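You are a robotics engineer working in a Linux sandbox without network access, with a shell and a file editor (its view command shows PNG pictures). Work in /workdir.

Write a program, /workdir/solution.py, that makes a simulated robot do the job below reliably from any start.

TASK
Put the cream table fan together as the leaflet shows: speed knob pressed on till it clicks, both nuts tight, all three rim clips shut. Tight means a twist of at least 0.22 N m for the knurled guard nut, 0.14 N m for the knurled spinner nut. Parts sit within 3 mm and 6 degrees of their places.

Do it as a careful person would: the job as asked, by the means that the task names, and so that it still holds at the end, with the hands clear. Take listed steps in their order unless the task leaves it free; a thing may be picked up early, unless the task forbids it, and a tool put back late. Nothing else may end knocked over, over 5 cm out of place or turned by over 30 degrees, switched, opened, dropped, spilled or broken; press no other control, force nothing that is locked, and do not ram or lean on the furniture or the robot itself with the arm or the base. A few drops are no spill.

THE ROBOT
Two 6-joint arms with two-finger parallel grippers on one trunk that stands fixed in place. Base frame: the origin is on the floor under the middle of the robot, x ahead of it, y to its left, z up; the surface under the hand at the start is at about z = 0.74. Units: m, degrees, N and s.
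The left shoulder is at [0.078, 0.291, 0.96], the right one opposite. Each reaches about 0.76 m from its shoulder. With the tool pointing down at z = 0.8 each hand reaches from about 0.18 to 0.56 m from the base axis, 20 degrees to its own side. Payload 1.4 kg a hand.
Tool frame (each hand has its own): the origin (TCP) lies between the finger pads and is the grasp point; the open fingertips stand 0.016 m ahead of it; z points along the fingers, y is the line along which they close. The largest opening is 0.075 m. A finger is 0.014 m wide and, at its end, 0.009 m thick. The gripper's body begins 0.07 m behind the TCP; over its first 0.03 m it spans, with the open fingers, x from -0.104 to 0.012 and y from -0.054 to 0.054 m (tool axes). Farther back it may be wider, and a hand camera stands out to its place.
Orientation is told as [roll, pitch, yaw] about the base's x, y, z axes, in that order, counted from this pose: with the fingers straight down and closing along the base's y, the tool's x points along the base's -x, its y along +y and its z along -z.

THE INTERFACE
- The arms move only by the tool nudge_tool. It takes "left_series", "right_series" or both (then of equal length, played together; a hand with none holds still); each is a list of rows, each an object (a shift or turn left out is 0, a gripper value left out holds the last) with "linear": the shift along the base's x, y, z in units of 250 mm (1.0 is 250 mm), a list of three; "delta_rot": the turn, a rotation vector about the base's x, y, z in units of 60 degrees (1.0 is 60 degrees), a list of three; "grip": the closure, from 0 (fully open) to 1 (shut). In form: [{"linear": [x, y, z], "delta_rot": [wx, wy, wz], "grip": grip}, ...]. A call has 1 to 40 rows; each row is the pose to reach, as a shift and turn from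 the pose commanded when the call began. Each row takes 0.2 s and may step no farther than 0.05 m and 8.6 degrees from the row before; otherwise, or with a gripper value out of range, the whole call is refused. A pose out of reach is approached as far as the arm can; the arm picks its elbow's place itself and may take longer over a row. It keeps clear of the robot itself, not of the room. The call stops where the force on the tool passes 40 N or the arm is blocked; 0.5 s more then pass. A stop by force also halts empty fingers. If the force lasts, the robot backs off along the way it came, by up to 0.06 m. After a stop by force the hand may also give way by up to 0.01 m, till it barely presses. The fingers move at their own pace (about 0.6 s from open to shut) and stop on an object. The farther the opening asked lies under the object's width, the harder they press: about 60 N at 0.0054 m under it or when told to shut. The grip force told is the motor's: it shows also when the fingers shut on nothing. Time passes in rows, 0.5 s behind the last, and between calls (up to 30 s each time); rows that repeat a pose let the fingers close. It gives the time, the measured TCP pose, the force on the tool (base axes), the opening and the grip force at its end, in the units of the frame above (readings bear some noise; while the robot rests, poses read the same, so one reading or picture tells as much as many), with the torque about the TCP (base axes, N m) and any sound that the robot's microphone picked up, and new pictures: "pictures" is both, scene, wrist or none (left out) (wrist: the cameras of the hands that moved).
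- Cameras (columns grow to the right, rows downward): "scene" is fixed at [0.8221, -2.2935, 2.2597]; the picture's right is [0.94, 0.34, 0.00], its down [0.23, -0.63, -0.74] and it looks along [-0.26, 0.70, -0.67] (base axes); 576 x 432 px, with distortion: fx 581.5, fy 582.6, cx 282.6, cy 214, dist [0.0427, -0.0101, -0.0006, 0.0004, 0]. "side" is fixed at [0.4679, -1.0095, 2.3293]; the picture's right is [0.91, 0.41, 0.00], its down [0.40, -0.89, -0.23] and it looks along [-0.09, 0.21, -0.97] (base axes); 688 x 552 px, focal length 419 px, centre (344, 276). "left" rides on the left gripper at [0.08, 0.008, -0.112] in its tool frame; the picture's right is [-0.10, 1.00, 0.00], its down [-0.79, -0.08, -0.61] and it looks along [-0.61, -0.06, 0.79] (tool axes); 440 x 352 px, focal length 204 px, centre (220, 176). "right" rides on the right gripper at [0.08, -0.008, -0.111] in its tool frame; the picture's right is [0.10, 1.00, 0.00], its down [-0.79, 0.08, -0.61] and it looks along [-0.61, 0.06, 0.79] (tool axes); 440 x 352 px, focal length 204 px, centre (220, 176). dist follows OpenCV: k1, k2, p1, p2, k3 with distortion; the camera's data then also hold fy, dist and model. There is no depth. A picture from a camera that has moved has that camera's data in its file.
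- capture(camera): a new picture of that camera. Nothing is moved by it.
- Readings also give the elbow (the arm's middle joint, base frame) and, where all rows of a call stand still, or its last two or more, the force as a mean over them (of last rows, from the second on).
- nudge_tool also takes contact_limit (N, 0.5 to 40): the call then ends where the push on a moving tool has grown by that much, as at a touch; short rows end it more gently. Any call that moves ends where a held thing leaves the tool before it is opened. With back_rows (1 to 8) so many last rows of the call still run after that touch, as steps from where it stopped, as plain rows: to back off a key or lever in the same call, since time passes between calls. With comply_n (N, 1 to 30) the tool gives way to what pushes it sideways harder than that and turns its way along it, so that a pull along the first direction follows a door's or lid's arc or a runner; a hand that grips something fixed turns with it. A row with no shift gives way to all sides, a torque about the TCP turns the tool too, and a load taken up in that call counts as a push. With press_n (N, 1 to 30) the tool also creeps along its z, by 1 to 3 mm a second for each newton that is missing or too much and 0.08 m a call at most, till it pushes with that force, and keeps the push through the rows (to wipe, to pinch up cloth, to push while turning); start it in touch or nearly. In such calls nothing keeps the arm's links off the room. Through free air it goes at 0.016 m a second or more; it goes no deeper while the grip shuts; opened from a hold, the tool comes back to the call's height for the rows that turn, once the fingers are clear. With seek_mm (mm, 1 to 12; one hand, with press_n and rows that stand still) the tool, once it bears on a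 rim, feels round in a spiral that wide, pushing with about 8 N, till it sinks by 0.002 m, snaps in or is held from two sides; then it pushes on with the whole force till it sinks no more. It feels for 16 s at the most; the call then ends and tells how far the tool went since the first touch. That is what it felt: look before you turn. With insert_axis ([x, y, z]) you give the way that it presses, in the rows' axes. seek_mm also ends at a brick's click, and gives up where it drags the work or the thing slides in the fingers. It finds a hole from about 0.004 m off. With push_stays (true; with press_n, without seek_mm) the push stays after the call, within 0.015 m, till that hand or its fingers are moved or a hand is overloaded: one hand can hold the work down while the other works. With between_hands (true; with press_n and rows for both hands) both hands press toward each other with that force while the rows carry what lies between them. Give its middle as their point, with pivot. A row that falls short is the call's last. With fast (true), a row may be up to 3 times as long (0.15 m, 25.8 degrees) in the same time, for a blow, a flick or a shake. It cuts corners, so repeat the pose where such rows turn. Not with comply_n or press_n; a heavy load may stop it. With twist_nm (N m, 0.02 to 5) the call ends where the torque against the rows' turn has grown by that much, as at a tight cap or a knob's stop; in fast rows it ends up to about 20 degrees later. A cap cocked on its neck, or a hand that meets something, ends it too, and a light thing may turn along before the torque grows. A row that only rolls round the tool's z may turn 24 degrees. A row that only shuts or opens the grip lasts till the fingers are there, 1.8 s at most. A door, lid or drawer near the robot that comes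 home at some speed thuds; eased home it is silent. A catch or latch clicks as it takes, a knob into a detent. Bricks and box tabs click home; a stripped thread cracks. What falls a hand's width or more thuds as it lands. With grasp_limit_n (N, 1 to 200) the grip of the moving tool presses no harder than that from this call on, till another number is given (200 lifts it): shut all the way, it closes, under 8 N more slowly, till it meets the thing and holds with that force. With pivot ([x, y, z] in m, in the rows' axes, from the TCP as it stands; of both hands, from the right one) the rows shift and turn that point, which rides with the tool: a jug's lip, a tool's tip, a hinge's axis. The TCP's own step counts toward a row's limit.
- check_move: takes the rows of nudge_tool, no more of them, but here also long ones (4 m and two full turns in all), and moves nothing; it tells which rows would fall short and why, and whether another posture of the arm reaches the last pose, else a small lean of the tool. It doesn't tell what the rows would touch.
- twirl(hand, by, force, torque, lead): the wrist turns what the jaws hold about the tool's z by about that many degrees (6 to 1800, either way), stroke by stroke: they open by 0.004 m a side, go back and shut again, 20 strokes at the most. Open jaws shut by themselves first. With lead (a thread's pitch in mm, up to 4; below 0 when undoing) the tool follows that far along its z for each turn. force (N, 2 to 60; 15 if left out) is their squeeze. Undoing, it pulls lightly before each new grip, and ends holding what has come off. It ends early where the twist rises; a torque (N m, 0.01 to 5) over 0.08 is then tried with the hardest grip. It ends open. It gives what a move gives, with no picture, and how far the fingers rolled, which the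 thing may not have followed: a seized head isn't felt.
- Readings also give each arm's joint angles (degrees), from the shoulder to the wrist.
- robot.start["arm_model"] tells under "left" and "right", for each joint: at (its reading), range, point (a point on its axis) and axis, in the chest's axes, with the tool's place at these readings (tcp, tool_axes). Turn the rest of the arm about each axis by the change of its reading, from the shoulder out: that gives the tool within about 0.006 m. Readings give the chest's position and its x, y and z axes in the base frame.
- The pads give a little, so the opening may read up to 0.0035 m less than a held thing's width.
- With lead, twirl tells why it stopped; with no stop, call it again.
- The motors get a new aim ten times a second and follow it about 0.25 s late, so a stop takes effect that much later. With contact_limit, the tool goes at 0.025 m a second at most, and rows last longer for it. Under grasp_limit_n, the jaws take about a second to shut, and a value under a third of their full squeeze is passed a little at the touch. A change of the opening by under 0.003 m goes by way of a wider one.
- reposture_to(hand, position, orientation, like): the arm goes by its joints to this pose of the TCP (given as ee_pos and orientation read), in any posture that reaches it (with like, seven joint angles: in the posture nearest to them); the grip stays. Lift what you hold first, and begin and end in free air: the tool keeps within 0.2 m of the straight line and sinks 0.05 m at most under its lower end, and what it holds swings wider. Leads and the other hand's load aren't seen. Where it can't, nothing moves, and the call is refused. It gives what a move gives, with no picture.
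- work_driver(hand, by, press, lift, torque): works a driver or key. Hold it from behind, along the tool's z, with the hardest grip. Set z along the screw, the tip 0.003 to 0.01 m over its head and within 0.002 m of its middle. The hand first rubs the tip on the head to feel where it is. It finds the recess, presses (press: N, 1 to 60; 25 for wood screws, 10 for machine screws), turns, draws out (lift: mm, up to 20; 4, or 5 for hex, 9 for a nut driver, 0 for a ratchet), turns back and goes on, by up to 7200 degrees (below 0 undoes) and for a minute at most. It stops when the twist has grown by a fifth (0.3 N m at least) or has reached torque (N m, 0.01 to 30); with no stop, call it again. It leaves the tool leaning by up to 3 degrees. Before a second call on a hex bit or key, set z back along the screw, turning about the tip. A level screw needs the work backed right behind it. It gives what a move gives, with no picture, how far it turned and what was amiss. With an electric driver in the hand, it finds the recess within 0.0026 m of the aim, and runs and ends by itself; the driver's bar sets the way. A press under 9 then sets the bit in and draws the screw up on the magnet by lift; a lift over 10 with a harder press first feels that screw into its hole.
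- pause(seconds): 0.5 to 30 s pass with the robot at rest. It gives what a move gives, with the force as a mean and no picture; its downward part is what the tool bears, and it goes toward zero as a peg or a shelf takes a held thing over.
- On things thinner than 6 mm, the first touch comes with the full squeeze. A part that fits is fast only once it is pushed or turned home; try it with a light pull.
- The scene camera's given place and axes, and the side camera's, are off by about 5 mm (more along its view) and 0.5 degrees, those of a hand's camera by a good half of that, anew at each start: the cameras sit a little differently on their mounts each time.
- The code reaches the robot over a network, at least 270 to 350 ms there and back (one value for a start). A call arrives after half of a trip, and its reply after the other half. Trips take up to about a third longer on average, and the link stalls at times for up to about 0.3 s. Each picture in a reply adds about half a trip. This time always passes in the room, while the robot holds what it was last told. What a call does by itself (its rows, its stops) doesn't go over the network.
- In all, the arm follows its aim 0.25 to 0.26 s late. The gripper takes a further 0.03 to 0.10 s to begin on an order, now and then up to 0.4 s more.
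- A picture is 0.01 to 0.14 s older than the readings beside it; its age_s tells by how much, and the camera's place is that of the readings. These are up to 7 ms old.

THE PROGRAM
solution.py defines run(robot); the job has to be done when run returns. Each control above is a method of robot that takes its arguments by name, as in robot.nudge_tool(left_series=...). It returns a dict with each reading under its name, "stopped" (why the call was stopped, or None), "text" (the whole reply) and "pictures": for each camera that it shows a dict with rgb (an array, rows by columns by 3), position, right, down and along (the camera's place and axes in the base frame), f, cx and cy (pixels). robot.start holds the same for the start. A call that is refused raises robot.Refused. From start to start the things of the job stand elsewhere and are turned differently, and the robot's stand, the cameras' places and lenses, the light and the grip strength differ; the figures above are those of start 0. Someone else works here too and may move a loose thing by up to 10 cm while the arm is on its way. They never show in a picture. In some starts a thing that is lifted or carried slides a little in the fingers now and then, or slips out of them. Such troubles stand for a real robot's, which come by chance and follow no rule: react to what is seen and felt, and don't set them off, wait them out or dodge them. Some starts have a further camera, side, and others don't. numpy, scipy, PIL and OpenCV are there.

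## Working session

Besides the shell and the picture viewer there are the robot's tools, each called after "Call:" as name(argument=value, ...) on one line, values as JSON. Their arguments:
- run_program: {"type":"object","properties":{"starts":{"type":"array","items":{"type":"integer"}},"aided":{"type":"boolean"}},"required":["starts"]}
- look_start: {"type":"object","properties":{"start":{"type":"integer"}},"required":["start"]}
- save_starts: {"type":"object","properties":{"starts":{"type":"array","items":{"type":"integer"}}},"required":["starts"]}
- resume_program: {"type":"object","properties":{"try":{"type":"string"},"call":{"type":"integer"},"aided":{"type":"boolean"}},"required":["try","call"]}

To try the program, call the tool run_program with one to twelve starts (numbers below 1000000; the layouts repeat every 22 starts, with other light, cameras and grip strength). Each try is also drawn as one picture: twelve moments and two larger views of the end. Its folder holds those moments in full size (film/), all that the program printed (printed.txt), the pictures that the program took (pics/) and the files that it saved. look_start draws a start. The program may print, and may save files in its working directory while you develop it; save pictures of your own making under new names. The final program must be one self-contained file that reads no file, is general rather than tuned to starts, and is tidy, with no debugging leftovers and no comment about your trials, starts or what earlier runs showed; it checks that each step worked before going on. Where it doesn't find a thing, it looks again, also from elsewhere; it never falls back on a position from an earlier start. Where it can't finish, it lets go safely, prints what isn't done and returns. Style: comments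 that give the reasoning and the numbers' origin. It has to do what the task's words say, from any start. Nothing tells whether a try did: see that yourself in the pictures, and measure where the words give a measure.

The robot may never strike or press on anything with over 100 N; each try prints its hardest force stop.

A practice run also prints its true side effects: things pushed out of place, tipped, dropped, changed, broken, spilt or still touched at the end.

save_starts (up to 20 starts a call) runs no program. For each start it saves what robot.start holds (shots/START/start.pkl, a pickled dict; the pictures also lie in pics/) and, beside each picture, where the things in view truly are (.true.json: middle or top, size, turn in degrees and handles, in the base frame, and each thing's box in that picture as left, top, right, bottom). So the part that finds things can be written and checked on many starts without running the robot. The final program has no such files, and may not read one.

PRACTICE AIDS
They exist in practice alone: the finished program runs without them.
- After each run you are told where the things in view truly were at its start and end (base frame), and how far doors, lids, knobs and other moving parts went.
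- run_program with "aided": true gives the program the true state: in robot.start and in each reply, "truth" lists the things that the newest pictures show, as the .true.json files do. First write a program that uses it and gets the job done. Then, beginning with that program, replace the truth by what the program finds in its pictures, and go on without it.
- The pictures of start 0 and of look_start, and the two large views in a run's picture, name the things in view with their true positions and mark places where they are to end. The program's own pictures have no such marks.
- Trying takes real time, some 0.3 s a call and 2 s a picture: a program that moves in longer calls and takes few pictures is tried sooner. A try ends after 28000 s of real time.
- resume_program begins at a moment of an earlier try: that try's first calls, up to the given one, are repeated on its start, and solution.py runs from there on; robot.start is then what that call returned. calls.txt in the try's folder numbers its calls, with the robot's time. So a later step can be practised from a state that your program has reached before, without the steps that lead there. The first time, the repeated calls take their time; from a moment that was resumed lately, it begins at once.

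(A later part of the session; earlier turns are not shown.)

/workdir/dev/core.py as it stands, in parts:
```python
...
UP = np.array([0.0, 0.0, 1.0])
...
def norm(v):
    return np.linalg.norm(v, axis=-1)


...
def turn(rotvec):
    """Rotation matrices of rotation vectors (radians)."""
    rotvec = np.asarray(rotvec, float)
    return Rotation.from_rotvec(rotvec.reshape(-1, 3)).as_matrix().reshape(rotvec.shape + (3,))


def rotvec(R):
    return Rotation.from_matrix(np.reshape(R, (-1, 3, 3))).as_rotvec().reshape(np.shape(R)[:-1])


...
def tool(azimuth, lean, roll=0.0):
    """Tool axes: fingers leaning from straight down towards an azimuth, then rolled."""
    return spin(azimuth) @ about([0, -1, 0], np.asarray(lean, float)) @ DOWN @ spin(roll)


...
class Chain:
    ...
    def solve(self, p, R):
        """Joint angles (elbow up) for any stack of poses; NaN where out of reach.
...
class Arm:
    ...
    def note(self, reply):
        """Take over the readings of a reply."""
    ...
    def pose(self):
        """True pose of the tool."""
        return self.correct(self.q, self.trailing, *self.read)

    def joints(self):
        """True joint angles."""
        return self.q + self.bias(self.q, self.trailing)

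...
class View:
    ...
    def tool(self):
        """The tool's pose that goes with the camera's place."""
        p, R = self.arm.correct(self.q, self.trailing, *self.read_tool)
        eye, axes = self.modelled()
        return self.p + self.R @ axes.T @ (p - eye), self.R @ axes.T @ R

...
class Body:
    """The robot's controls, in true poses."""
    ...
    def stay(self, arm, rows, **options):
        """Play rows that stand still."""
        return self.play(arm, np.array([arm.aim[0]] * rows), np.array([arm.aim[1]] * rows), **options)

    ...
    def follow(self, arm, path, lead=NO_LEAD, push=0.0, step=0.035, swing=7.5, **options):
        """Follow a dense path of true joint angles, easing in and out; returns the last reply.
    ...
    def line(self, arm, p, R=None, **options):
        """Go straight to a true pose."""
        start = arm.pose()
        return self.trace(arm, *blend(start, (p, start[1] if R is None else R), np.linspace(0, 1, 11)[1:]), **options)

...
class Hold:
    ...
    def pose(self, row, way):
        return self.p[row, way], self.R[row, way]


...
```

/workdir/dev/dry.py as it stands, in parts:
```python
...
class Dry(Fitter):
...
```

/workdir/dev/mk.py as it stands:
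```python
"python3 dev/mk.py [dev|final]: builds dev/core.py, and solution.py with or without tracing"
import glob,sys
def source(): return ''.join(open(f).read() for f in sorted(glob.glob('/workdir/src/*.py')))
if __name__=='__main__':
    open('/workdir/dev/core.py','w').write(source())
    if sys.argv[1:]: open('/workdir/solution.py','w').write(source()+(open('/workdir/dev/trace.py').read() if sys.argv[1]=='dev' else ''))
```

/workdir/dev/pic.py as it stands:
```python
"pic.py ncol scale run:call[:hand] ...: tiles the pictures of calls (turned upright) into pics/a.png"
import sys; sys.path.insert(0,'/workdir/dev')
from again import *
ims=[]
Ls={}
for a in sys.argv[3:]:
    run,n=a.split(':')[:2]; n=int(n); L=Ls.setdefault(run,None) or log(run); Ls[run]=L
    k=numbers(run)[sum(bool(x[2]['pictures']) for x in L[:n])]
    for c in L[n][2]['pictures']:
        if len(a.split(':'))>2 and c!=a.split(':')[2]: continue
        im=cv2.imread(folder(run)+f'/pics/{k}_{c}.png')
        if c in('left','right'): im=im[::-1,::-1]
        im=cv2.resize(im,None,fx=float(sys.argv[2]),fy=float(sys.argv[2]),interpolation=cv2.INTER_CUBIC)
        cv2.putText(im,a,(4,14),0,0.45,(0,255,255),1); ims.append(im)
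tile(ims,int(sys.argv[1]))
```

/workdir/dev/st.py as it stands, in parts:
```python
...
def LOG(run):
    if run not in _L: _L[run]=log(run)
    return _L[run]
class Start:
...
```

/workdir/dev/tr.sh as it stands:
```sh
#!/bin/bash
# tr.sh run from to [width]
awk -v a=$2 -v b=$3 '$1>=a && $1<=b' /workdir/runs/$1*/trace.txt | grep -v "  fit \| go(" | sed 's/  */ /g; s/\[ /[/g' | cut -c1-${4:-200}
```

```bash
cd /workdir; export OMP_NUM_THREADS=1 OPENBLAS_NUM_THREADS=1; cat > /tmp/a4.py <<'E'
import sys; sys.path.insert(0,'/workdir/dev')
from st import *
np.set_printoptions(linewidth=200,suppress=True,precision=1)
run=sys.argv[1]; L=LOG(run); b=Dry(Start(run))
arm=getattr(b,sys.argv[4]); h=arm.name
arm.note(L[0][2]); aim=arm.read
for n,(name,kw,r) in enumerate(L):
    if name!='nudge_tool' or h+'_series' not in kw: continue
    rows=kw[h+'_series']
    P=aim[0]+0.25*np.array([x['linear'] for x in rows]); R=turn(np.radians(60*np.array([x['delta_rot'] for x in rows])))@aim[1]
    aim=P[-1],R[-1]
    arm.note(r)
    if int(sys.argv[2])<=n<=int(sys.argv[3]):
        e=' | '.join(l for l in r['text'].split('\n') if l.strip() and not l.startswith(('left_','right_','chest','clock','left joints','right joints','truth','stops so far')))
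        print(n,r['clock'],len(rows),'read',arm.read[0]*1000,'-aim',(arm.read[0]-aim[0])*1000,np.degrees(rotvec(arm.read[1]@aim[1].T)),'F',r[h+'_wrist_force'],e[:int(sys.argv[5]) if len(sys.argv)>5 else 60])
    if r['stopped']: aim=arm.read
E
python3 /tmp/a4.py 034_start131 150 440 right 400 | cut -c1-420
```

```text
150 335.0 18 read [398.4 -75.2 962.3] -aim [-4.1 -3.6 -1.8] [-0.6  0.8 -0.4] F [-0.8, -0.1, 0.0] 
151 336.7 4 read [398.2 -74.9 962.7] -aim [-0.2  0.3  0.4] [ 0. -0.  0.] F [-0.3, -0.7, 0.5] 
152 338.5 2 read [398.2 -75.1 962.7] -aim [-0.2  0.1  0.4] [ 0. -0.  0.] F [0.1, -0.4, -0.1] 
153 340.4 5 read [383.6 -82.2 996.4] -aim [-0.7 -0.3 -4.6] [-0.2  0.5 -0. ] F [-0.2, 0.2, -1.0] 
157 348.0 2 read [383.8 -82.5 997.6] -aim [-0.5 -0.6 -3.4] [-0.2  0.4 -0.1] F [-0.3, 0.5, -0.1] 
158 353.3 20 read [494.3 189.3 836.2] -aim [-0.  -2.3 -6.7] [-0.4  0.2 -0.2] F [-2.6, -3.0, -0.7] 
159 354.7 3 read [493.6 189.3 827.3] -aim [-0.6 -2.6 -7.5] [-0.7  0.4 -0.3] F [1.9, 1.9, 0.8] 
161 357.5 7 read [497.2 199.1 799.4] -aim [-0.5 -3.5 -4.9] [-0.6  0.3 -0.1] F [-4.1, -5.2, 0.8] 
163 359.0 1 read [499.5 201.8 805.7] -aim [ 1.8 -0.8  1.4] [ 0.1 -0.3 -0.2] F [-3.2, -4.0, 0.2] 
165 362.8 12 read [496.1 201.4 793.9] -aim [-2.  -5.3 -2.2] [-0.3  0.6 -0.4] F [-7.6, -10.7, 4.7] 
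166 364.3 14 read [498.6 203.2 803.1] -aim [-3.2 -8.1  3.3] [ 0.5  0.7 -0.6] F [-1.0, -2.3, 2.4] stopped in row 3 (right hand): the force on the tool passed its limit at 40 N (the readings are from after the stop); the commanded pose is now the measured one
167 366.4 11 read [504.5 208.4 816.3] -aim [ 3.5  3.5 18.8] [ 2.7 -1.7 -0.2] F [3.3, 4.6, -1.1] stopped in row 7 (right hand): the force on the tool passed its limit at 40 N (the readings are from after the stop); the commanded pose is now the measured one
169 369.0 4 read [501.4 204.1 851.8] -aim [-2.7 -4.   3.5] [-0.8  0.7 -0. ] F [-2.5, -3.9, -0.7] 
170 374.8 25 read [ 319.  -382.8 1068.4] -aim [-1.8  0.6  4.3] [0.1 0.6 0.2] F [1.2, 0.9, 0.6] 
176 395.9 23 read [441.4 180.7 909. ] -aim [-0.2 -0.8 11.4] [ 0.1  0.  -0.5] F [1.0, 2.6, 1.4] 
177 397.3 3 read [447.4 183.2 891.3] -aim [-4.1  0.1  4.8] [-0.5  0.2 -0.4] F [-3.4, -3.8, -1.7] 
179 399.6 3 read [441.8 179.2 896.4] -aim [-2.4 -1.8 -1.8] [-1.   0.7  0.2] F [0.9, 0.3, -1.2] 
180 403.2 14 read [428.2 211.5 888. ] -aim [-0.8 -2.   7.6] [0.2 0.7 0.2] F [0.4, 0.0, 0.5] 
182 410.3 26 read [ 320.2 -382.6 1070.4] -aim [-0.9 -0.1  6.3] [0.1 0.6 0.1] F [0.7, 0.8, 0.6] 
218 477.5 9 read [ 309.4 -171.1 1025.2] -aim [-2.1 -2.   5.9] [-0.   0.2 -0.7] F [-0.6, -0.1, 0.8] 
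220 480.9 10 read [ 294.3  -95.3 1038.9] -aim [-0.9 -2.6  5.2] [-0.3  0.5  0.2] F [0.9, 0.2, 0.7] 
222 485.9 18 read [ 357.  -216.6 1042.3] -aim [-2.4 -1.3  5.5] [-0.4  0.1 -0. ] F [2.0, 1.9, 1.8] 
224 489.7 12 read [ 443.3 -229.3 1046.1] -aim [-2.3 -1.4  7. ] [-0.6  0.4  0.4] F [-1.4, 0.1, -1.0] 
226 492.9 9 read [ 507.8 -219.5 1066.1] -aim [-4.4  0.1  7.7] [-0.4  0.5  0.6] F [0.2, 0.5, -0.4] 
228 497.4 16 read [ 482.4  -46.7 1068.5] -aim [-3.5 -3.4  7.6] [-0.1  0.3 -0.6] F [-0.5, -0.4, 0.7] 
230 500.2 7 read [ 401.3  -36.3 1055.9] -aim [-0.3 -1.5  4. ] [-0.8  0.3  0. ] F [0.7, 0.9, 1.1] 
232 503.3 8 read [ 363.6  -40.  1055.5] -aim [-1.9 -1.   3.7] [-0.8 -0.  -0.5] F [1.8, 0.6, 0.9] 
234 507.9 16 read [ 419.3 -107.5 1059.4] -aim [-4.8 -1.6  6.1] [0.  1.  0.5] F [-0.5, -0.6, -0.6] 
236 511.1 9 read [ 331.6 -158.5 1067.3] -aim [-2.4 -1.3  4.6] [-0.9  0.9 -0.2] F [1.3, 0.7, 0.9] 
238 514.2 9 read [ 527.1  -83.7 1086.1] -aim [-2.   0.6  9.1] [-0.2  0.   0.4] F [-1.0, -1.0, -1.0] 
240 519.0 17 read [ 403.4 -170.1 1066.9] -aim [-1.2  0.   5.8] [-0.5 -0.5 -0.4] F [0.9, 0.5, 0.3] 
242 526.6 31 read [ 370.1 -142.1 1065.6] -aim [-2.1 -1.1  4.5] [0.4 0.5 1. ] F [0.3, 1.6, 0.6] 
244 529.8 9 read [ 437.1 -198.1 1056.1] -aim [-2.8  1.4  6.8] [0.6 0.1 0.5] F [-1.5, -0.1, -1.6] 
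246 532.2 5 read [ 431.  -284.6 1053.5] -aim [-1.  -1.1  4. ] [-0.1  0.9 -0. ] F [1.3, 0.6, 0.4] 
248 534.4 4 read [ 367.9 -260.4 1046.3] -aim [-2.3 -1.5  6. ] [ 0.1  1.  -0. ] F [2.4, 0.2, 2.2] 
250 536.8 5 read [ 365.7 -339.  1045.2] -aim [-3.6  0.7  6.8] [-0.4  0.6  0. ] F [-1.3, 0.5, -1.9] 
252 539.2 5 read [ 317.5 -384.  1070.2] -aim [-3.3 -0.5  6.1] [-0.   1.   0.1] F [1.0, 0.3, 0.8] 
265 579.4 19 read [ 461.3 -212.8 1034. ] -aim [-1.8 -3.5  5.5] [-0.7 -0.3 -0.6] F [-1.0, 0.6, 0.1] 
276 605.1 19 read [ 320.3 -382.9 1070. ] -aim [-0.8 -0.3  5.9] [-0.3  0.7  0.6] F [0.6, 0.8, 0.2] 
401 1019.1 2 read [ 319.1 -383.4 1069.6] -aim [-2.  -0.8  5.5] [-0.3  0.7  0.2] F [-0.2, 0.2, -0.3] 
402 1024.7 19 read [ 697.3 -106.   827.2] -aim [-17.   -8.4 -34.2] [-2.3  5.3  0.1] F [-5.5, -1.4, -0.8] stopped in row 19 (right hand): the arm was blocked; the commanded pose is now the measured one
404 1027.1 5 read [ 708.  -135.3  878.6] -aim [ 8.8  6.7 17.3] [ 0.8 -2.6  0. ] F [-0.1, 0.8, -0.1] 
405 1031.6 18 read [ 334.2 -377.9 1093.4] -aim [13.4  5.6 29.3] [-0.8 -4.1  0.3] F [1.7, 0.6, 1.0] 
406 1037.7 20 read [722.5 -94.8 862. ] -aim [7.9 3.6 0.6] [ 0.2 -1.7 -0.3] F [-4.0, -1.7, -1.2] stopped in row 20 (right hand): the arm was blocked (hand on something outside); the commanded pose is now the measured one
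407 1039.1 3 read [721.6 -94.2 873.3] -aim [ 7.7  1.7 19.9] [ 1.  -2.5 -0.1] F [-4.7, -1.4, 0.1] 
410 1045.5 20 read [ 332.2 -379.  1096.1] -aim [11.3  4.  32. ] [-0.2 -3.9  0.3] F [1.0, -0.9, 2.3] 
411 1047.1 4 read [ 327.7 -378.5 1087.3] -aim [ 6.9  5.  23.2] [ 0.1 -2.8  0.1] F [1.6, 1.5, 2.2] 
421 1074.3 17 read [ 688.6 -161.6  907.6] -aim [ 9.   1.6 23.5] [ 2.7 -1.1  0.8] F [-1.7, -0.9, -1.1] stopped in row 17 (right hand): the arm was blocked; the commanded pose is now the measured one
423 1078.9 16 read [ 316.3 -379.5 1084.4] -aim [-4.8  3.  20.3] [-1.   0.4  0.5] F [0.6, -1.0, 1.6] 
433 1105.6 17 read [ 677.4 -165.   894.8] -aim [-2.1 -2.3 10.7] [ 0.1 -0.4 -0.3] F [-5.1, -1.4, -2.0] 
434 1107.0 3 read [ 678.5 -155.   893.3] -aim [-0.3 -0.3 14.7] [ 0.  -0.9  0.1] F [0.6, 0.2, -1.1] 
436 1109.6 4 read [ 679.4 -155.6  914.1] -aim [ 1.  -0.5 12.8] [ 0.2 -0.9 -0. ] F [3.3, 0.8, -0.3] 
437 1112.1 6 read [ 634.6 -140.4  826.6] -aim [-42.5 -17.7 -65.2] [-3.8 11.5  2.2] F [-4.6, -1.2, -2.0] stopped in row 6 (right hand): the force on the tool passed its limit at 40 N (the readings are from after the stop); the commanded pose is now the measured one
```

```bash
cd /workdir; export OMP_NUM_THREADS=1 OPENBLAS_NUM_THREADS=1; dev/tr.sh 034_start131 155 182 170; python3 dev/pic.py 2 1.3 034_start131:160 034_start131:162 034_start131:164 034_start131:168
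```

```text
 155 340 track_fan((v,v)) -> None [458.5 -72.9 742.3] y133.4 t0.0 err[-0.9 -2.4 2.3] y-1.4 tt0 
 155 340 refit(rear guard,(v,v),(0.001,0.001,0.002,2,2,3),(6,4,3,2,1.5)) -> True [458.5 -72.9 891.8] y132.7 t0.2 err[0. -2.7 1.8] y-1.1 tt0 | on fan [-0. -0.1 149.5] true
 155 340 seated(rear guard,[0. 0. 0.149],(v,v),0) -> True 
 155 340 fit_guard_nut()
 155 340 stroke_ease(guard nut,[0. 0. 0.151]) -> (100,{}) 
 155 340 fetch(guard nut,{},None)
 155 340 pick(guard nut,Plan(1.53 right row7 way4 turn260))
 157 348 grip(right,0.0682,30) -> {} w68.2 F0.1 
 160 355 refit(guard nut,(v),(0.004,0.004,0.001,0,0,3),(8,6,4,3,2,1.5)) -> True [499. 155.2 741.3] y0.0 t0.0 err[5.7 11.1 1.3] tt0 
 160 355 confirm(guard nut,(v)) -> None [499. 155.2 741.3] y0.0 t0.0 err[5.7 11.1 1.3] tt0 
 164 359 refit(guard nut,(v),(0.002,0.002,0.001,0,0,3),(8,6,4,3,2,1.5)) -> True [501.4 158.5 742.4] y0.0 t0.0 err[8. 14.3 2.4] tt0 
 164 359 confirm(guard nut,(v),0.002) -> None [501.4 158.5 742.4] y0.0 t0.0 err[8. 14.3 2.4] tt0 
 166 364 !! right stopped in row 3 (right hand): the force on the tool passed its limit at 40 N (the readings are from after the stop); the commanded pose is now the meas
 167 366 !! right stopped in row 7 (right hand): the force on the tool passed its limit at 40 N (the readings are from after the stop); the commanded pose is now the meas
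 167 366 settle(right,[0.497 0.155 0.763],.) -> 0.01775 
 167 366 XX pick the fingers do not get round the guard nut
 167 366 XX fetch the fingers do not get round the guard nut
 167 366 XX fit_guard_nut the fingers do not get round the guard nut
 168 366 TRUTH guard nut fresh [0.508, 0.162, 0.747] z [0.74, 0.755] yaw -115.0 tilt 0 from fan [128.3 -175.5 7. ]
 168 366 clear_hands()
 169 369 !! right None | stops so far: 2, the hardest at 40 N F [-2.5, -3.9, -0.7] T [0.06, -0.03, -0.02]
 170 375 !! right None | stops so far: 2, the hardest at 40 N F [1.2, 0.9, 0.6] T [-0.04, -0.02, 0.0]
 170 375 find_again(guard nut)
 171 379 !! left None | stops so far: 2, the hardest at 40 N F [-1.0, 1.0, -0.7] T [-0.05, -0.02, -0.02]
 171 379 watch(left,[0.501 0.159 0.742],f,(0.25,0.31),(guard nut)) -> True 
 173 385 !! left None | stops so far: 2, the hardest at 40 N F [-1.3, 1.5, 0.2] T [0.04, -0.02, 0.04]
 173 385 watch(left,[0.501 0.159 0.742],f,(0.25,0.31),(guard nut)) -> True 
 175 390 !! left None | stops so far: 2, the hardest at 40 N F [0.5, 0.9, 0.2] T [-0.01, 0.04, 0.0]
 176 396 !! right None | stops so far: 2, the hardest at 40 N F [1.0, 2.6, 1.4] T [-0.02, 0.02, -0.02]
 177 397 !! right None | stops so far: 2, the hardest at 40 N F [-3.4, -3.8, -1.7] T [0.0, -0.04, -0.02]
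 177 397 watch(right,[0.501 0.159 0.742],f,(0.25,0.31),(guard nut)) -> True 
 179 400 !! right None | stops so far: 2, the hardest at 40 N F [0.9, 0.3, -1.2] T [0.0, 0.0, -0.01]
 180 403 !! right None | stops so far: 2, the hardest at 40 N F [0.4, 0.0, 0.5] T [-0.01, 0.0, 0.0]
 180 403 watch(right,[0.501 0.159 0.742],f,(0.25,0.31),(guard nut)) -> True 
 182 410 !! right None | stops so far: 2, the hardest at 40 N F [0.7, 0.8, 0.6] T [0.03, -0.01, 0.0]
 182 410 locate(guard nut,(v,v,v,v)) -> False [501.4 158.5 742.4] y0.0 t0.0 
```

View /workdir/pics/a.png

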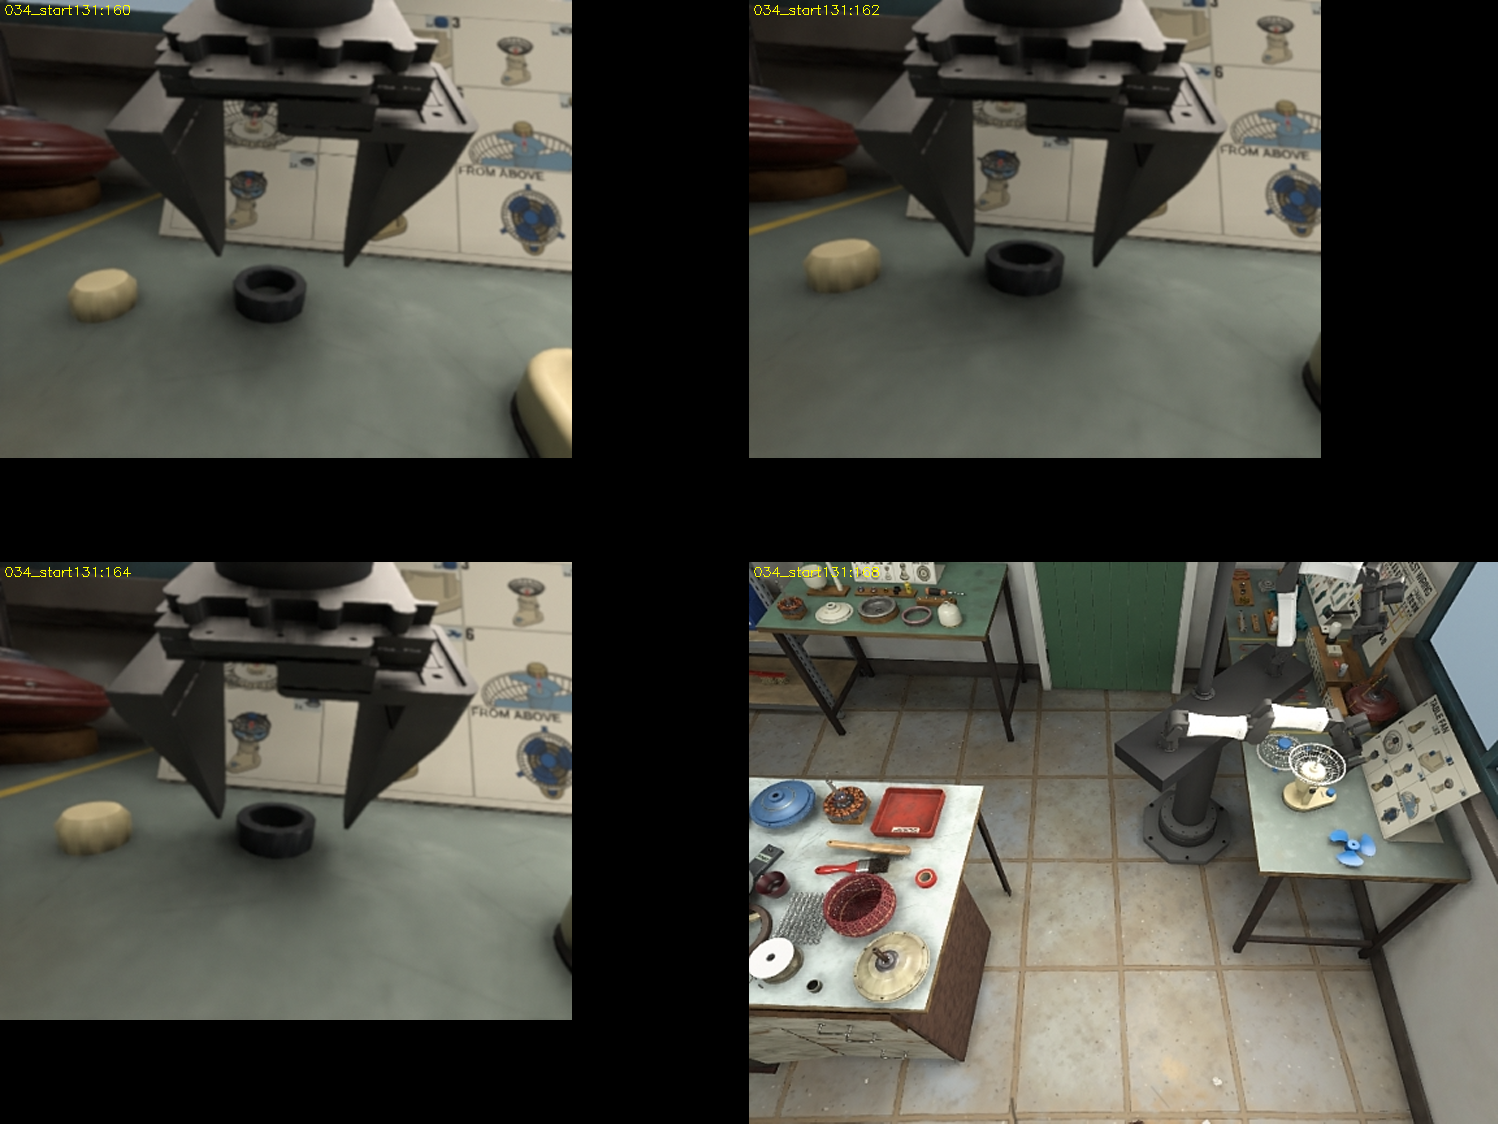

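```bash
cd /workdir; export OMP_NUM_THREADS=1 OPENBLAS_NUM_THREADS=1; python3 dev/mk.py; cp dev/core.py solution.py; cat >> solution.py <<'E'

import time
def run(robot):
    np.set_printoptions(linewidth=220,suppress=True,precision=1)
    b=Body(robot); arm=b.right
    def poll(n,tag):
        out=[]
        for _ in range(n):
            pic=robot.capture(camera='right')['pictures']['right']; out.append(pic['position'][2]*1000)
        r=b.stay(arm,1); print(tag,np.array(out)-out[-1],'clock',r['clock'],'lag',(arm.read[0]-arm.aim[0])*1000,r['stopped'])
    r=robot.check_move(right_series=[{'linear':[0,0,0.01]}]); print(list(r.keys()))
    near=np.array([0.28,-0.38,1.04]),tool(-15,22)
    far=np.array([0.68,-0.2,0.93]),tool(10,55)
    print(np.degrees(arm.solve(*far)))
    for step in (0.035,0.035,0.02,0.01):
        b.follow(arm,np.linspace(arm.joints(),arm.solve(*near),30),step=0.03); poll(4,'near')
        r=b.follow(arm,np.linspace(arm.joints(),arm.solve(*far),30),step=step); print(step,r['clock'],r['stopped'],(arm.read[0]-arm.aim[0])*1000); poll(14,'far')
    for dz,step in ((0.03,0.03),(-0.03,0.03),(0.03,0.008),(-0.03,0.008)):
        r=b.line(arm,arm.pose()[0]+dz*UP,step=step); print(dz,step,r['clock'],r['stopped'],(arm.read[0]-arm.aim[0])*1000); poll(12,'  ')
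    b.follow(arm,np.linspace(arm.joints(),arm.solve(*near),30),step=0.03)
E
```

```text
(no output)
```

Call:
run_program(starts=[131,128], aided=true)

```text
start 131: the program ran to its end; ended at 127 s after 147 calls; force stops 0; side effects: none; picture: runs/035_start131/film.png
truly, at the start (base frame, m): cream table fan middle [0.506, -0.032, 0.841], turned 138.0 degrees; rear guard middle [0.583, -0.212, 0.757], turned -45.0 degrees; blue propeller middle [0.731, -0.108, 0.753], turned 43.0 degrees; front guard middle [0.304, 0.08, 0.768], turned -36.0 degrees; speed knob middle [0.423, 0.303, 0.749], turned 68.0 degrees; knurled guard nut middle [0.508, 0.162, 0.747], turned -115.0 degrees; knurled spinner nut middle [0.43, 0.214, 0.749], turned 138.0 degrees; back rim clip middle [0.365, 0.163, 0.748], turned to 110.0 degrees (shut 0.0, open 110.0); red plug middle [0.288, 0.285, 0.746], turned -45.0 degrees; red test lead middle [0.181, 0.207, 0.742]; left rim clip middle [0.201, 0.09, 0.748], turned to 110.0 degrees (shut 0.0, open 110.0); red plug middle [0.26, 0.314, 0.746], turned -45.0 degrees; yellow plug middle [0.232, 0.342, 0.746], turned -45.0 degrees; yellow test lead middle [0.124, 0.263, 0.742]; right rim clip middle [0.346, -0.015, 0.748], turned to 110.0 degrees (shut 0.0, open 110.0); yellow plug middle [0.203, 0.37, 0.746], turned -45.0 degrees
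truly, at the end (base frame, m): cream table fan middle [0.506, -0.032, 0.841], turned 138.0 degrees; rear guard middle [0.583, -0.212, 0.757], turned -45.0 degrees; blue propeller middle [0.731, -0.108, 0.753], turned 43.0 degrees; front guard middle [0.304, 0.08, 0.768], turned -36.0 degrees; speed knob middle [0.423, 0.303, 0.749], turned 68.0 degrees; knurled guard nut middle [0.508, 0.162, 0.747], turned -115.0 degrees; knurled spinner nut middle [0.43, 0.214, 0.749], turned 138.0 degrees; back rim clip middle [0.365, 0.163, 0.748], turned to 110.0 degrees (shut 0.0, open 110.0); red plug middle [0.288, 0.285, 0.746], turned -45.0 degrees; red test lead middle [0.181, 0.207, 0.742]; left rim clip middle [0.201, 0.09, 0.748], turned to 110.0 degrees (shut 0.0, open 110.0); red plug middle [0.26, 0.314, 0.746], turned -45.0 degrees; yellow plug middle [0.232, 0.342, 0.746], turned -45.0 degrees; yellow test lead middle [0.124, 0.263, 0.742]; yellow plug middle [0.203, 0.37, 0.746], turned -45.0 degrees; right rim clip middle [0.346, -0.015, 0.748], turned to 110.0 degrees (shut 0.0, open 110.0)
truly, parts that move: back rim clip turns from 0 (shut) to 110 (open) degrees: 110 at the start, 110 to 110 on the way, 110 at the end; left rim clip turns from 0 (shut) to 110 (open) degrees: 110 at the start, 110 to 110 on the way, 110 at the end; right rim clip turns from 0 (shut) to 110 (open) degrees: 110 at the start, 110 to 110 on the way, 110 at the end
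['stopped', 'text', 'every row is in reach', 'truth', 'pictures']
[ 9.  45.3 68.  11.7 89.2 -0.6]
near [0. 0. 0. 0.] clock 5.3 lag [-1.3 -2.  -0.6] None
0.035 9.3 None [ 0.7 -2.4  2. ]
far [ 0.   0.   0.   0.1  0.1  0.1  0.1  0.1  0.1  0.1  0.1 -0.1  0.   0. ] clock 17.4 lag [ 0.8 -2.1  2.1] None
near [0. 0. 0. 0.] clock 25.0 lag [2.2 2.4 0.3] None
0.035 29.1 None [-0.4 -3.8  2.7]
far [-0.1 -0.1 -0.1  0.   0.   0.   0.   0.   0.   0.   0.   0.   0.   0. ] clock 37.5 lag [-0.3 -3.5  2.8] None
near [0. 0. 0. 0.] clock 45.0 lag [0.7 0.9 0.8] None
0.02 51.0 None [-1.5 -1.6  1.1]
far [-0.1 -0.1 -0.1 -0.1 -0.1 -0.1 -0.1 -0.1 -0.1  0.   0.   0.   0.   0. ] clock 59.0 lag [-1.4 -1.4  1.6] None
near [0. 0. 0. 0.] clock 66.5 lag [ 0.3  0.2 -0.9] None
0.01 78.2 None [-0.8 -0.8  0.9]
far [-0.1 -0.1 -0.1 -0.1 -0.1 -0.1 -0.1 -0.1  0.   0.   0.   0.   0.   0. ] clock 86.2 lag [-0.6 -0.4  1.2] None
0.03 0.03 87.9 None [-0.4  0.  -2.1]
   [-0.3 -0.2 -0.2 -0.2 -0.2 -0.1 -0.1 -0.1 -0.1  0.   0.   0. ] clock 95.0 lag [-0.2  0.2 -1.6] None
-0.03 0.03 96.6 None [-1.3 -0.5 -3.6]
   [0. 0. 0. 0. 0. 0. 0. 0. 0. 0. 0. 0.] clock 103.7 lag [-1.4 -0.3 -3.1] None
0.03 0.008 105.8 None [-0.1 -1.  -5.2]
   [-0.3 -0.2 -0.2 -0.2 -0.2 -0.1 -0.1 -0.1 -0.1 -0.1  0.   0. ] clock 112.8 lag [ 0.  -1.  -4.7] None
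-0.03 0.008 115.0 None [0.1 0.2 4.7]
   [0.2 0.2 0.2 0.1 0.1 0.1 0.1 0.  0.  0.  0.  0. ] clock 121.9 lag [-0.   0.2  4.2] None

start 128: the program ran to its end; ended at 122 s after 147 calls; force stops 0; side effects: none; picture: runs/035_start128/film.png
truly, at the start (base frame, m): cream table fan middle [0.514, -0.169, 0.841], turned -41.0 degrees; rear guard middle [0.653, -0.283, 0.757], turned -45.0 degrees; blue propeller middle [0.762, -0.122, 0.753], turned 5.0 degrees; front guard middle [0.379, -0.024, 0.768], turned -39.0 degrees; speed knob middle [0.612, 0.017, 0.749], turned 176.0 degrees; knurled guard nut middle [0.534, 0.145, 0.747], turned 175.0 degrees; knurled spinner nut middle [0.532, 0.036, 0.749], turned 40.0 degrees; red plug middle [0.217, 0.356, 0.746], turned -45.0 degrees; black plug middle [0.189, 0.384, 0.746], turned -45.0 degrees; red plug middle [0.246, 0.328, 0.746], turned -45.0 degrees; yellow plug middle [0.274, 0.299, 0.746], turned -45.0 degrees; yellow plug middle [0.302, 0.271, 0.746], turned -45.0 degrees; red plug middle [0.104, 0.469, 0.746], turned -45.0 degrees; red plug middle [0.331, 0.243, 0.746], turned -45.0 degrees; yellow plug middle [0.076, 0.497, 0.746], turned -45.0 degrees; red plug middle [0.359, 0.214, 0.746], turned -45.0 degrees
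truly, at the end (base frame, m): cream table fan middle [0.514, -0.169, 0.841], turned -41.0 degrees; rear guard middle [0.653, -0.283, 0.757], turned -45.0 degrees; blue propeller middle [0.762, -0.122, 0.753], turned 5.0 degrees; front guard middle [0.379, -0.024, 0.768], turned -39.0 degrees; speed knob middle [0.612, 0.017, 0.749], turned 176.0 degrees; knurled guard nut middle [0.534, 0.145, 0.747], turned 175.0 degrees; knurled spinner nut middle [0.532, 0.036, 0.749], turned 40.0 degrees; red plug middle [0.217, 0.356, 0.746], turned -45.0 degrees; black plug middle [0.189, 0.384, 0.746], turned -45.0 degrees; red plug middle [0.246, 0.328, 0.746], turned -45.0 degrees; yellow plug middle [0.274, 0.299, 0.746], turned -45.0 degrees; yellow plug middle [0.302, 0.271, 0.746], turned -45.0 degrees; red plug middle [0.104, 0.469, 0.746], turned -45.0 degrees; red plug middle [0.331, 0.243, 0.746], turned -45.0 degrees; yellow plug middle [0.076, 0.497, 0.746], turned -45.0 degrees; red plug middle [0.359, 0.214, 0.746], turned -45.0 degrees
truly, parts that move: right rim clip turns from 0 (shut) to 110 (open) degrees: 110 at the start, 110 to 110 on the way, 110 at the end
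['stopped', 'text', 'every row is in reach', 'truth', 'pictures']
[ 9.  45.3 68.  11.7 89.2 -0.6]
near [0. 0. 0. 0.] clock 5.3 lag [ 0.6 -0.9 -1.4] None
0.035 9.3 None [-0.6 -1.2  0.5]
far [-0.1 -0.1 -0.1  0.   0.   0.   0.   0.   0.   0.   0.   0.   0.   0. ] clock 16.9 lag [-0.5 -1.   0.7] None
near [0. 0. 0. 0.] clock 24.2 lag [ 0.2 -0.1 -0.3] None
0.035 28.2 None [-2.7 -0.6  0.9]
far [-0.1 -0.1 -0.1 -0.1 -0.1 -0.1 -0.1 -0.1 -0.1 -0.1  0.   0.   0.   0. ] clock 35.8 lag [-2.5 -0.5  1.1] None
near [0. 0. 0. 0.] clock 43.1 lag [ 0.4  0.2 -0.1] None
0.02 49.1 None [-0.4 -1.4  1.2]
far [0. 0. 0. 0. 0. 0. 0. 0. 0. 0. 0. 0. 0. 0.] clock 56.7 lag [-0.3 -1.2  1.4] None
near [0. 0. 0. 0.] clock 64.2 lag [ 2.1 -0.3  0.1] None
0.01 75.9 None [-1.1 -0.5  3.8]
far [0.2 0.2 0.2 0.2 0.1 0.1 0.1 0.1 0.1 0.  0.  0.  0.  0. ] clock 83.5 lag [-1.1 -0.5  3.9] None
0.03 0.03 85.1 None [-0.7 -0.5 -8. ]
   [-0.4 -0.3 -0.3 -0.2 -0.2 -0.2 -0.1 -0.1 -0.1  0.   0.   0. ] clock 91.7 lag [-0.5 -0.2 -7.5] None
-0.03 0.03 93.3 None [-0.6  0.2  5. ]
   [0.2 0.2 0.2 0.1 0.1 0.1 0.1 0.  0.  0.  0.  0. ] clock 99.9 lag [-0.8 -0.2  4. ] None
0.03 0.008 102.1 None [-0.1 -1.1 -6.1]
   [-0.2 -0.2 -0.2 -0.2 -0.2 -0.1 -0.1 -0.1 -0.1  0.   0.   0. ] clock 108.7 lag [ 0.2 -0.3 -6.3] None
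-0.03 0.008 111.0 None [ 0.3 -0.1  5.1]
   [0.2 0.2 0.2 0.1 0.1 0.1 0.1 0.  0.  0.  0.  0. ] clock 117.6 lag [ 0.2 -0.1  4.6] None
```

```bash
cd /workdir; export OMP_NUM_THREADS=1 OPENBLAS_NUM_THREADS=1; cat > /tmp/a5.py <<'E'
import sys; sys.path.insert(0,'/workdir/dev')
from st import *
run=sys.argv[1]; L=LOG(run); last={}
for n,(name,kw,r) in enumerate(L):
    t=r.get('truth') or []
    if isinstance(t,dict): t=t.get('things',[])
    for x in t:
        if any(k in x['name'] for k in sys.argv[4:]):
            s=(x['centre'],x['yaw'],x['tilt'])
            if s!=last.get(x['name']) and int(sys.argv[2])<=n<=int(sys.argv[3]): print(n,x['name'],s)
            last[x['name']]=s
E
python3 /tmp/a5.py 034_start131 0 500 fan propeller "front guard"; dev/tr.sh 034_start131 398 440 150 | grep -v "stops so far"; python3 dev/pic.py 2 1.3 034_start131:403 034_start131:408 034_start131:409 034_start131:438
```

```text
0 cream table fan ([0.506, -0.032, 0.841], 138.0, 0)
0 blue propeller ([0.731, -0.108, 0.753], 43.0, 0)
0 front guard ([0.304, 0.08, 0.768], -36.0, 0)
276 cream table fan ([0.505, -0.032, 0.841], 138.0, 0)
277 cream table fan ([0.506, -0.032, 0.841], 138.0, 0)
406 blue propeller ([0.732, -0.107, 0.753], 44.0, 0)
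 398 1010 track_fan((v)) -> None [458.9 -70.6 742.8] y133.7 t0.0 err[-0.5 -0. 2.8] y-1.1 tt0 
 398 1010 refit(guard nut,(v),(0.0005,0.0005,0.002,1,1,0)) -> True [458.9 -70.6 893.6] y-0.0 t0.4 err[0.4 -0.4 1.6] tt0 | on fan [-0. -0. 150.8] true 
 398 1010 measure_nut(left,guard nut,[0. 0. 0.151]) -> 6.87e-05 
 398 1010 fit_propeller()
 398 1010 put_on(propeller,[0. 0. 0.169],None,0.0495,0.0335)
 398 1010 fetch(propeller,{},None)
 398 1010 pick(propeller,Plan(1.66 right row9 way32 turn0))
 401 1019 grip(right,0.0636,30) -> {} w63.9 F0.0 
 402 1025 XX go the right hand was stopped in row 19 (right hand): the arm was blocked; the commanded pose is now the measured one
 402 1025 XX pick the right hand was stopped in row 19 (right hand): the arm was blocked; the commanded pose is now the measured one
 402 1025 XX fetch the right hand was stopped in row 19 (right hand): the arm was blocked; the commanded pose is now the measured one
 402 1025 XX put_on the right hand was stopped in row 19 (right hand): the arm was blocked; the commanded pose is now the measured one
 402 1025 XX fit_propeller the right hand was stopped in row 19 (right hand): the arm was blocked; the commanded pose is now the measured one
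 403 1025 clear_hands()
 405 1032 fit_propeller()
 405 1032 put_on(propeller,[0. 0. 0.169],None,0.0495,0.0335)
 405 1032 fetch(propeller,{},None)
 405 1032 pick(propeller,Plan(1.41 right row9 way32 turn0))
 406 1038 !! right stopped in row 20 (right hand): the arm was blocked (hand on something outside); the commanded pose is now the measured one | stops
 408 1039 refit(propeller,(v),(0.004,0.004,0.001,0,0,3),(8,6,4,3,2,1.5)) -> False [697.9 -137.2 740. ] y46.3 t0.0 err[-4.2 -0.4 -0. ] y-0.5 tt0 
 408 1039 XX confirm the propeller is not where it was
 408 1039 XX pick the propeller is not where it was
 408 1039 XX fetch the propeller is not where it was
 408 1039 XX put_on the propeller is not where it was
 408 1039 XX fit_propeller the propeller is not where it was
 409 1039 TRUTH propeller fresh [0.732, -0.107, 0.753] z [0.74, 0.766] yaw 44.0 tilt 0 from fan [-218.1 -125.5 13. ]
 409 1039 clear_hands()
 410 1046 find_again(propeller)
 413 1056 watch(left,[0.698 -0.137 0.74 ],f,(0.25,0.31),(propeller)) -> True 
 417 1062 watch(left,[0.698 -0.137 0.74 ],f,(0.25,0.31),(propeller)) -> True 
 421 1074 XX go the right hand was stopped in row 17 (right hand): the arm was blocked; the commanded pose is now the measured one
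 421 1074 XX watch the right hand was stopped in row 17 (right hand): the arm was blocked; the commanded pose is now the measured one
 421 1074 XX find_again the right hand was stopped in row 17 (right hand): the arm was blocked; the commanded pose is now the measured one
 422 1074 TRUTH propeller fresh [0.732, -0.107, 0.753] z [0.74, 0.766] yaw 44.0 tilt 0 from fan [-218.1 -125.5 13. ]
 422 1074 clear_hands()
 423 1079 find_again(propeller)
 425 1087 watch(left,[0.698 -0.137 0.74 ],f,(0.25,0.31),(propeller)) -> True 
 429 1094 watch(left,[0.698 -0.137 0.74 ],f,(0.25,0.31),(propeller)) -> True 
 434 1107 watch(right,[0.698 -0.137 0.74 ],f,(0.25,0.31),(propeller)) -> True 
 437 1112 !! right stopped in row 6 (right hand): the force on the tool passed its limit at 40 N (the readings are from after the stop); the commanded
 437 1112 XX go the right hand was stopped in row 6 (right hand): the force on the tool passed its limit at 40 N (the readings are from after the stop
 437 1112 XX watch the right hand was stopped in row 6 (right hand): the force on the tool passed its limit at 40 N (the readings are from after the s
 437 1112 XX find_again the right hand was stopped in row 6 (right hand): the force on the tool passed its limit at 40 N (the readings are from after 
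 438 1112 TRUTH propeller fresh [0.732, -0.107, 0.753] z [0.74, 0.766] yaw 44.0 tilt 0 from fan [-218.1 -125.5 13. ]
```

View /workdir/pics/a.png

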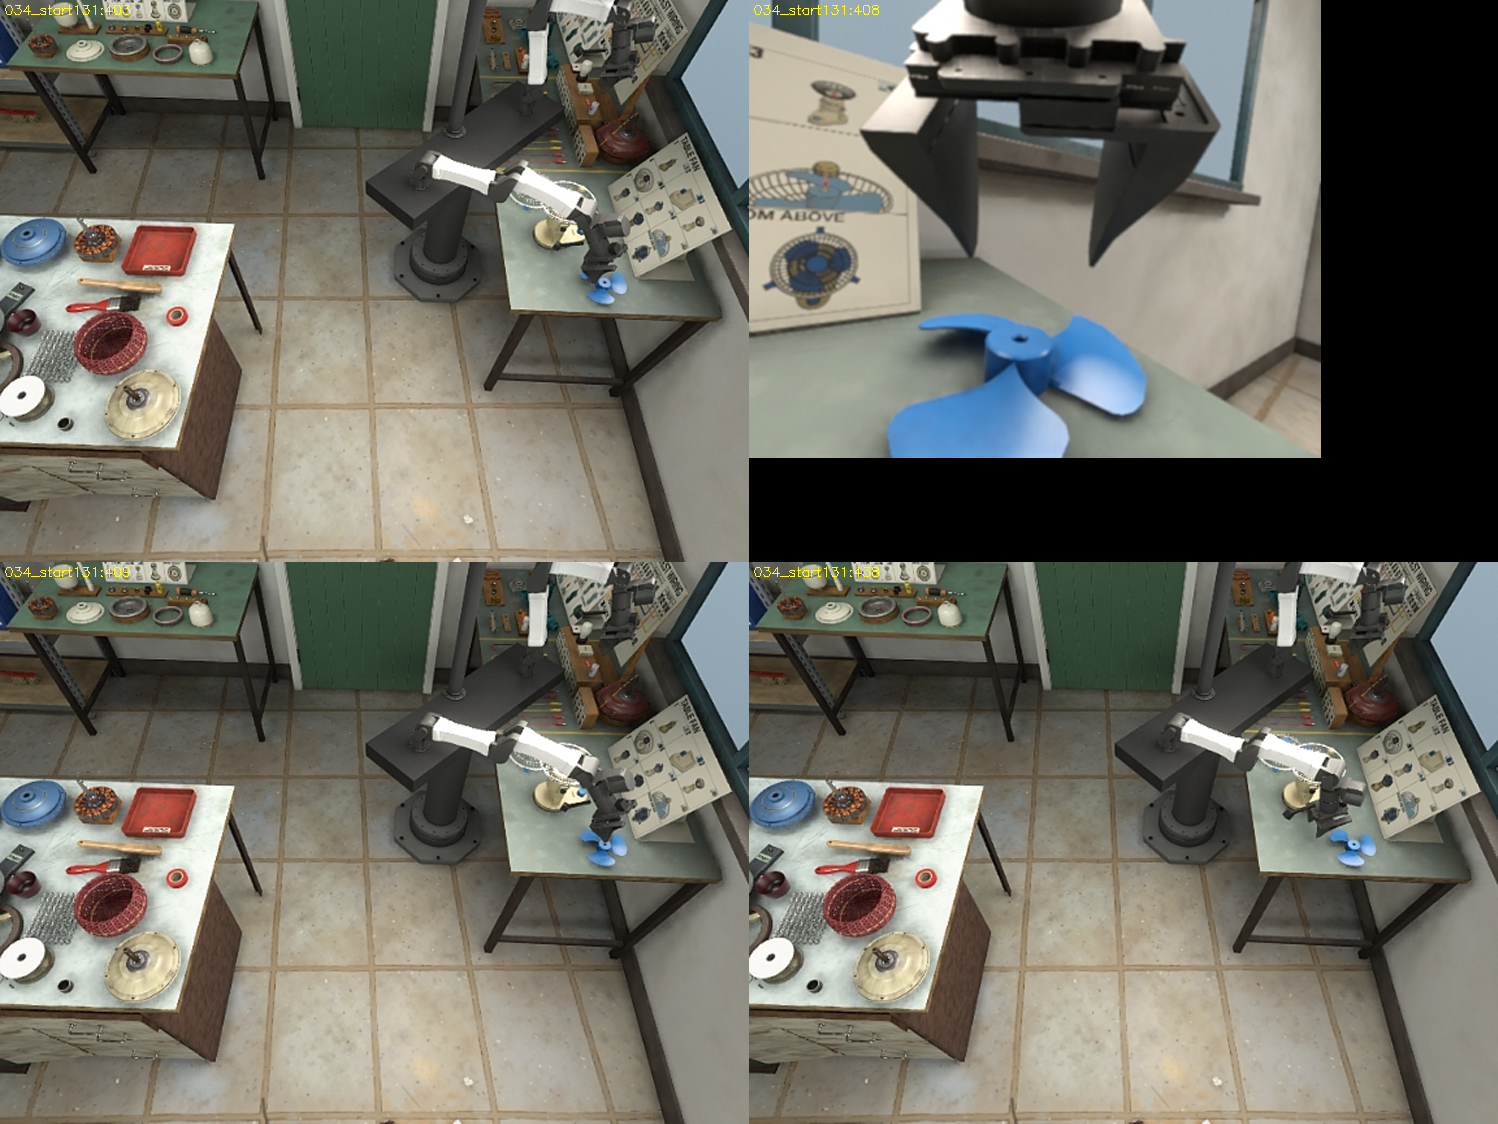

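```bash
cd /workdir; export OMP_NUM_THREADS=1 OPENBLAS_NUM_THREADS=1; cp dev/core.py solution.py; cat >> solution.py <<'E'

import time
def run(robot):
    np.set_printoptions(linewidth=220,suppress=True,precision=1)
    b=Body(robot); arm=b.right
    def poll(n,tag):
        out=[]
        for _ in range(n):
            pic=robot.capture(camera='right')['pictures']['right']; out.append(pic['position'][2]*1000)
        r=b.stay(arm,1); print(tag,np.array(out)-out[-1],'clock',r['clock'],'lag',(arm.read[0]-arm.aim[0])*1000,r['stopped'],r['right_wrist_force'])
        arm.aim=arm.read if norm(arm.read[0]-arm.aim[0])>0.008 else arm.aim
    near=np.array([0.28,-0.38,1.04]),tool(-15,22)
    for q,step in (([10,58,44,15,99,8],0.035),([10,58,44,15,99,8],0.035),([10,58,44,15,99,8],0.02),([10,58,44,15,99,8],0.01),([10,66,28,26,96,8],0.035),([10,66,28,26,96,8],0.02),([10,50,55,15,96,8],0.035)):
        b.follow(arm,np.linspace(arm.joints(),arm.solve(*near),30),step=0.02); poll(1,'near')
        r=b.follow(arm,np.linspace(arm.joints(),np.radians(q),30),step=step); print(q,step,r['clock'],r['stopped'],(arm.read[0]-arm.aim[0])*1000,r['right_joint angles'],arm.pose()[0]*1000); poll(12,'far')
    for dz,step in ((0.03,0.03),(-0.03,0.03),(0.03,0.008),(-0.03,0.008)):
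        r=b.line(arm,arm.pose()[0]+dz*UP,step=step); print(dz,step,r['clock'],r['stopped'],(arm.read[0]-arm.aim[0])*1000); poll(6,'  ')
    b.follow(arm,np.linspace(arm.joints(),arm.solve(*near),30),step=0.02)
E
```

```text
(no output)
```

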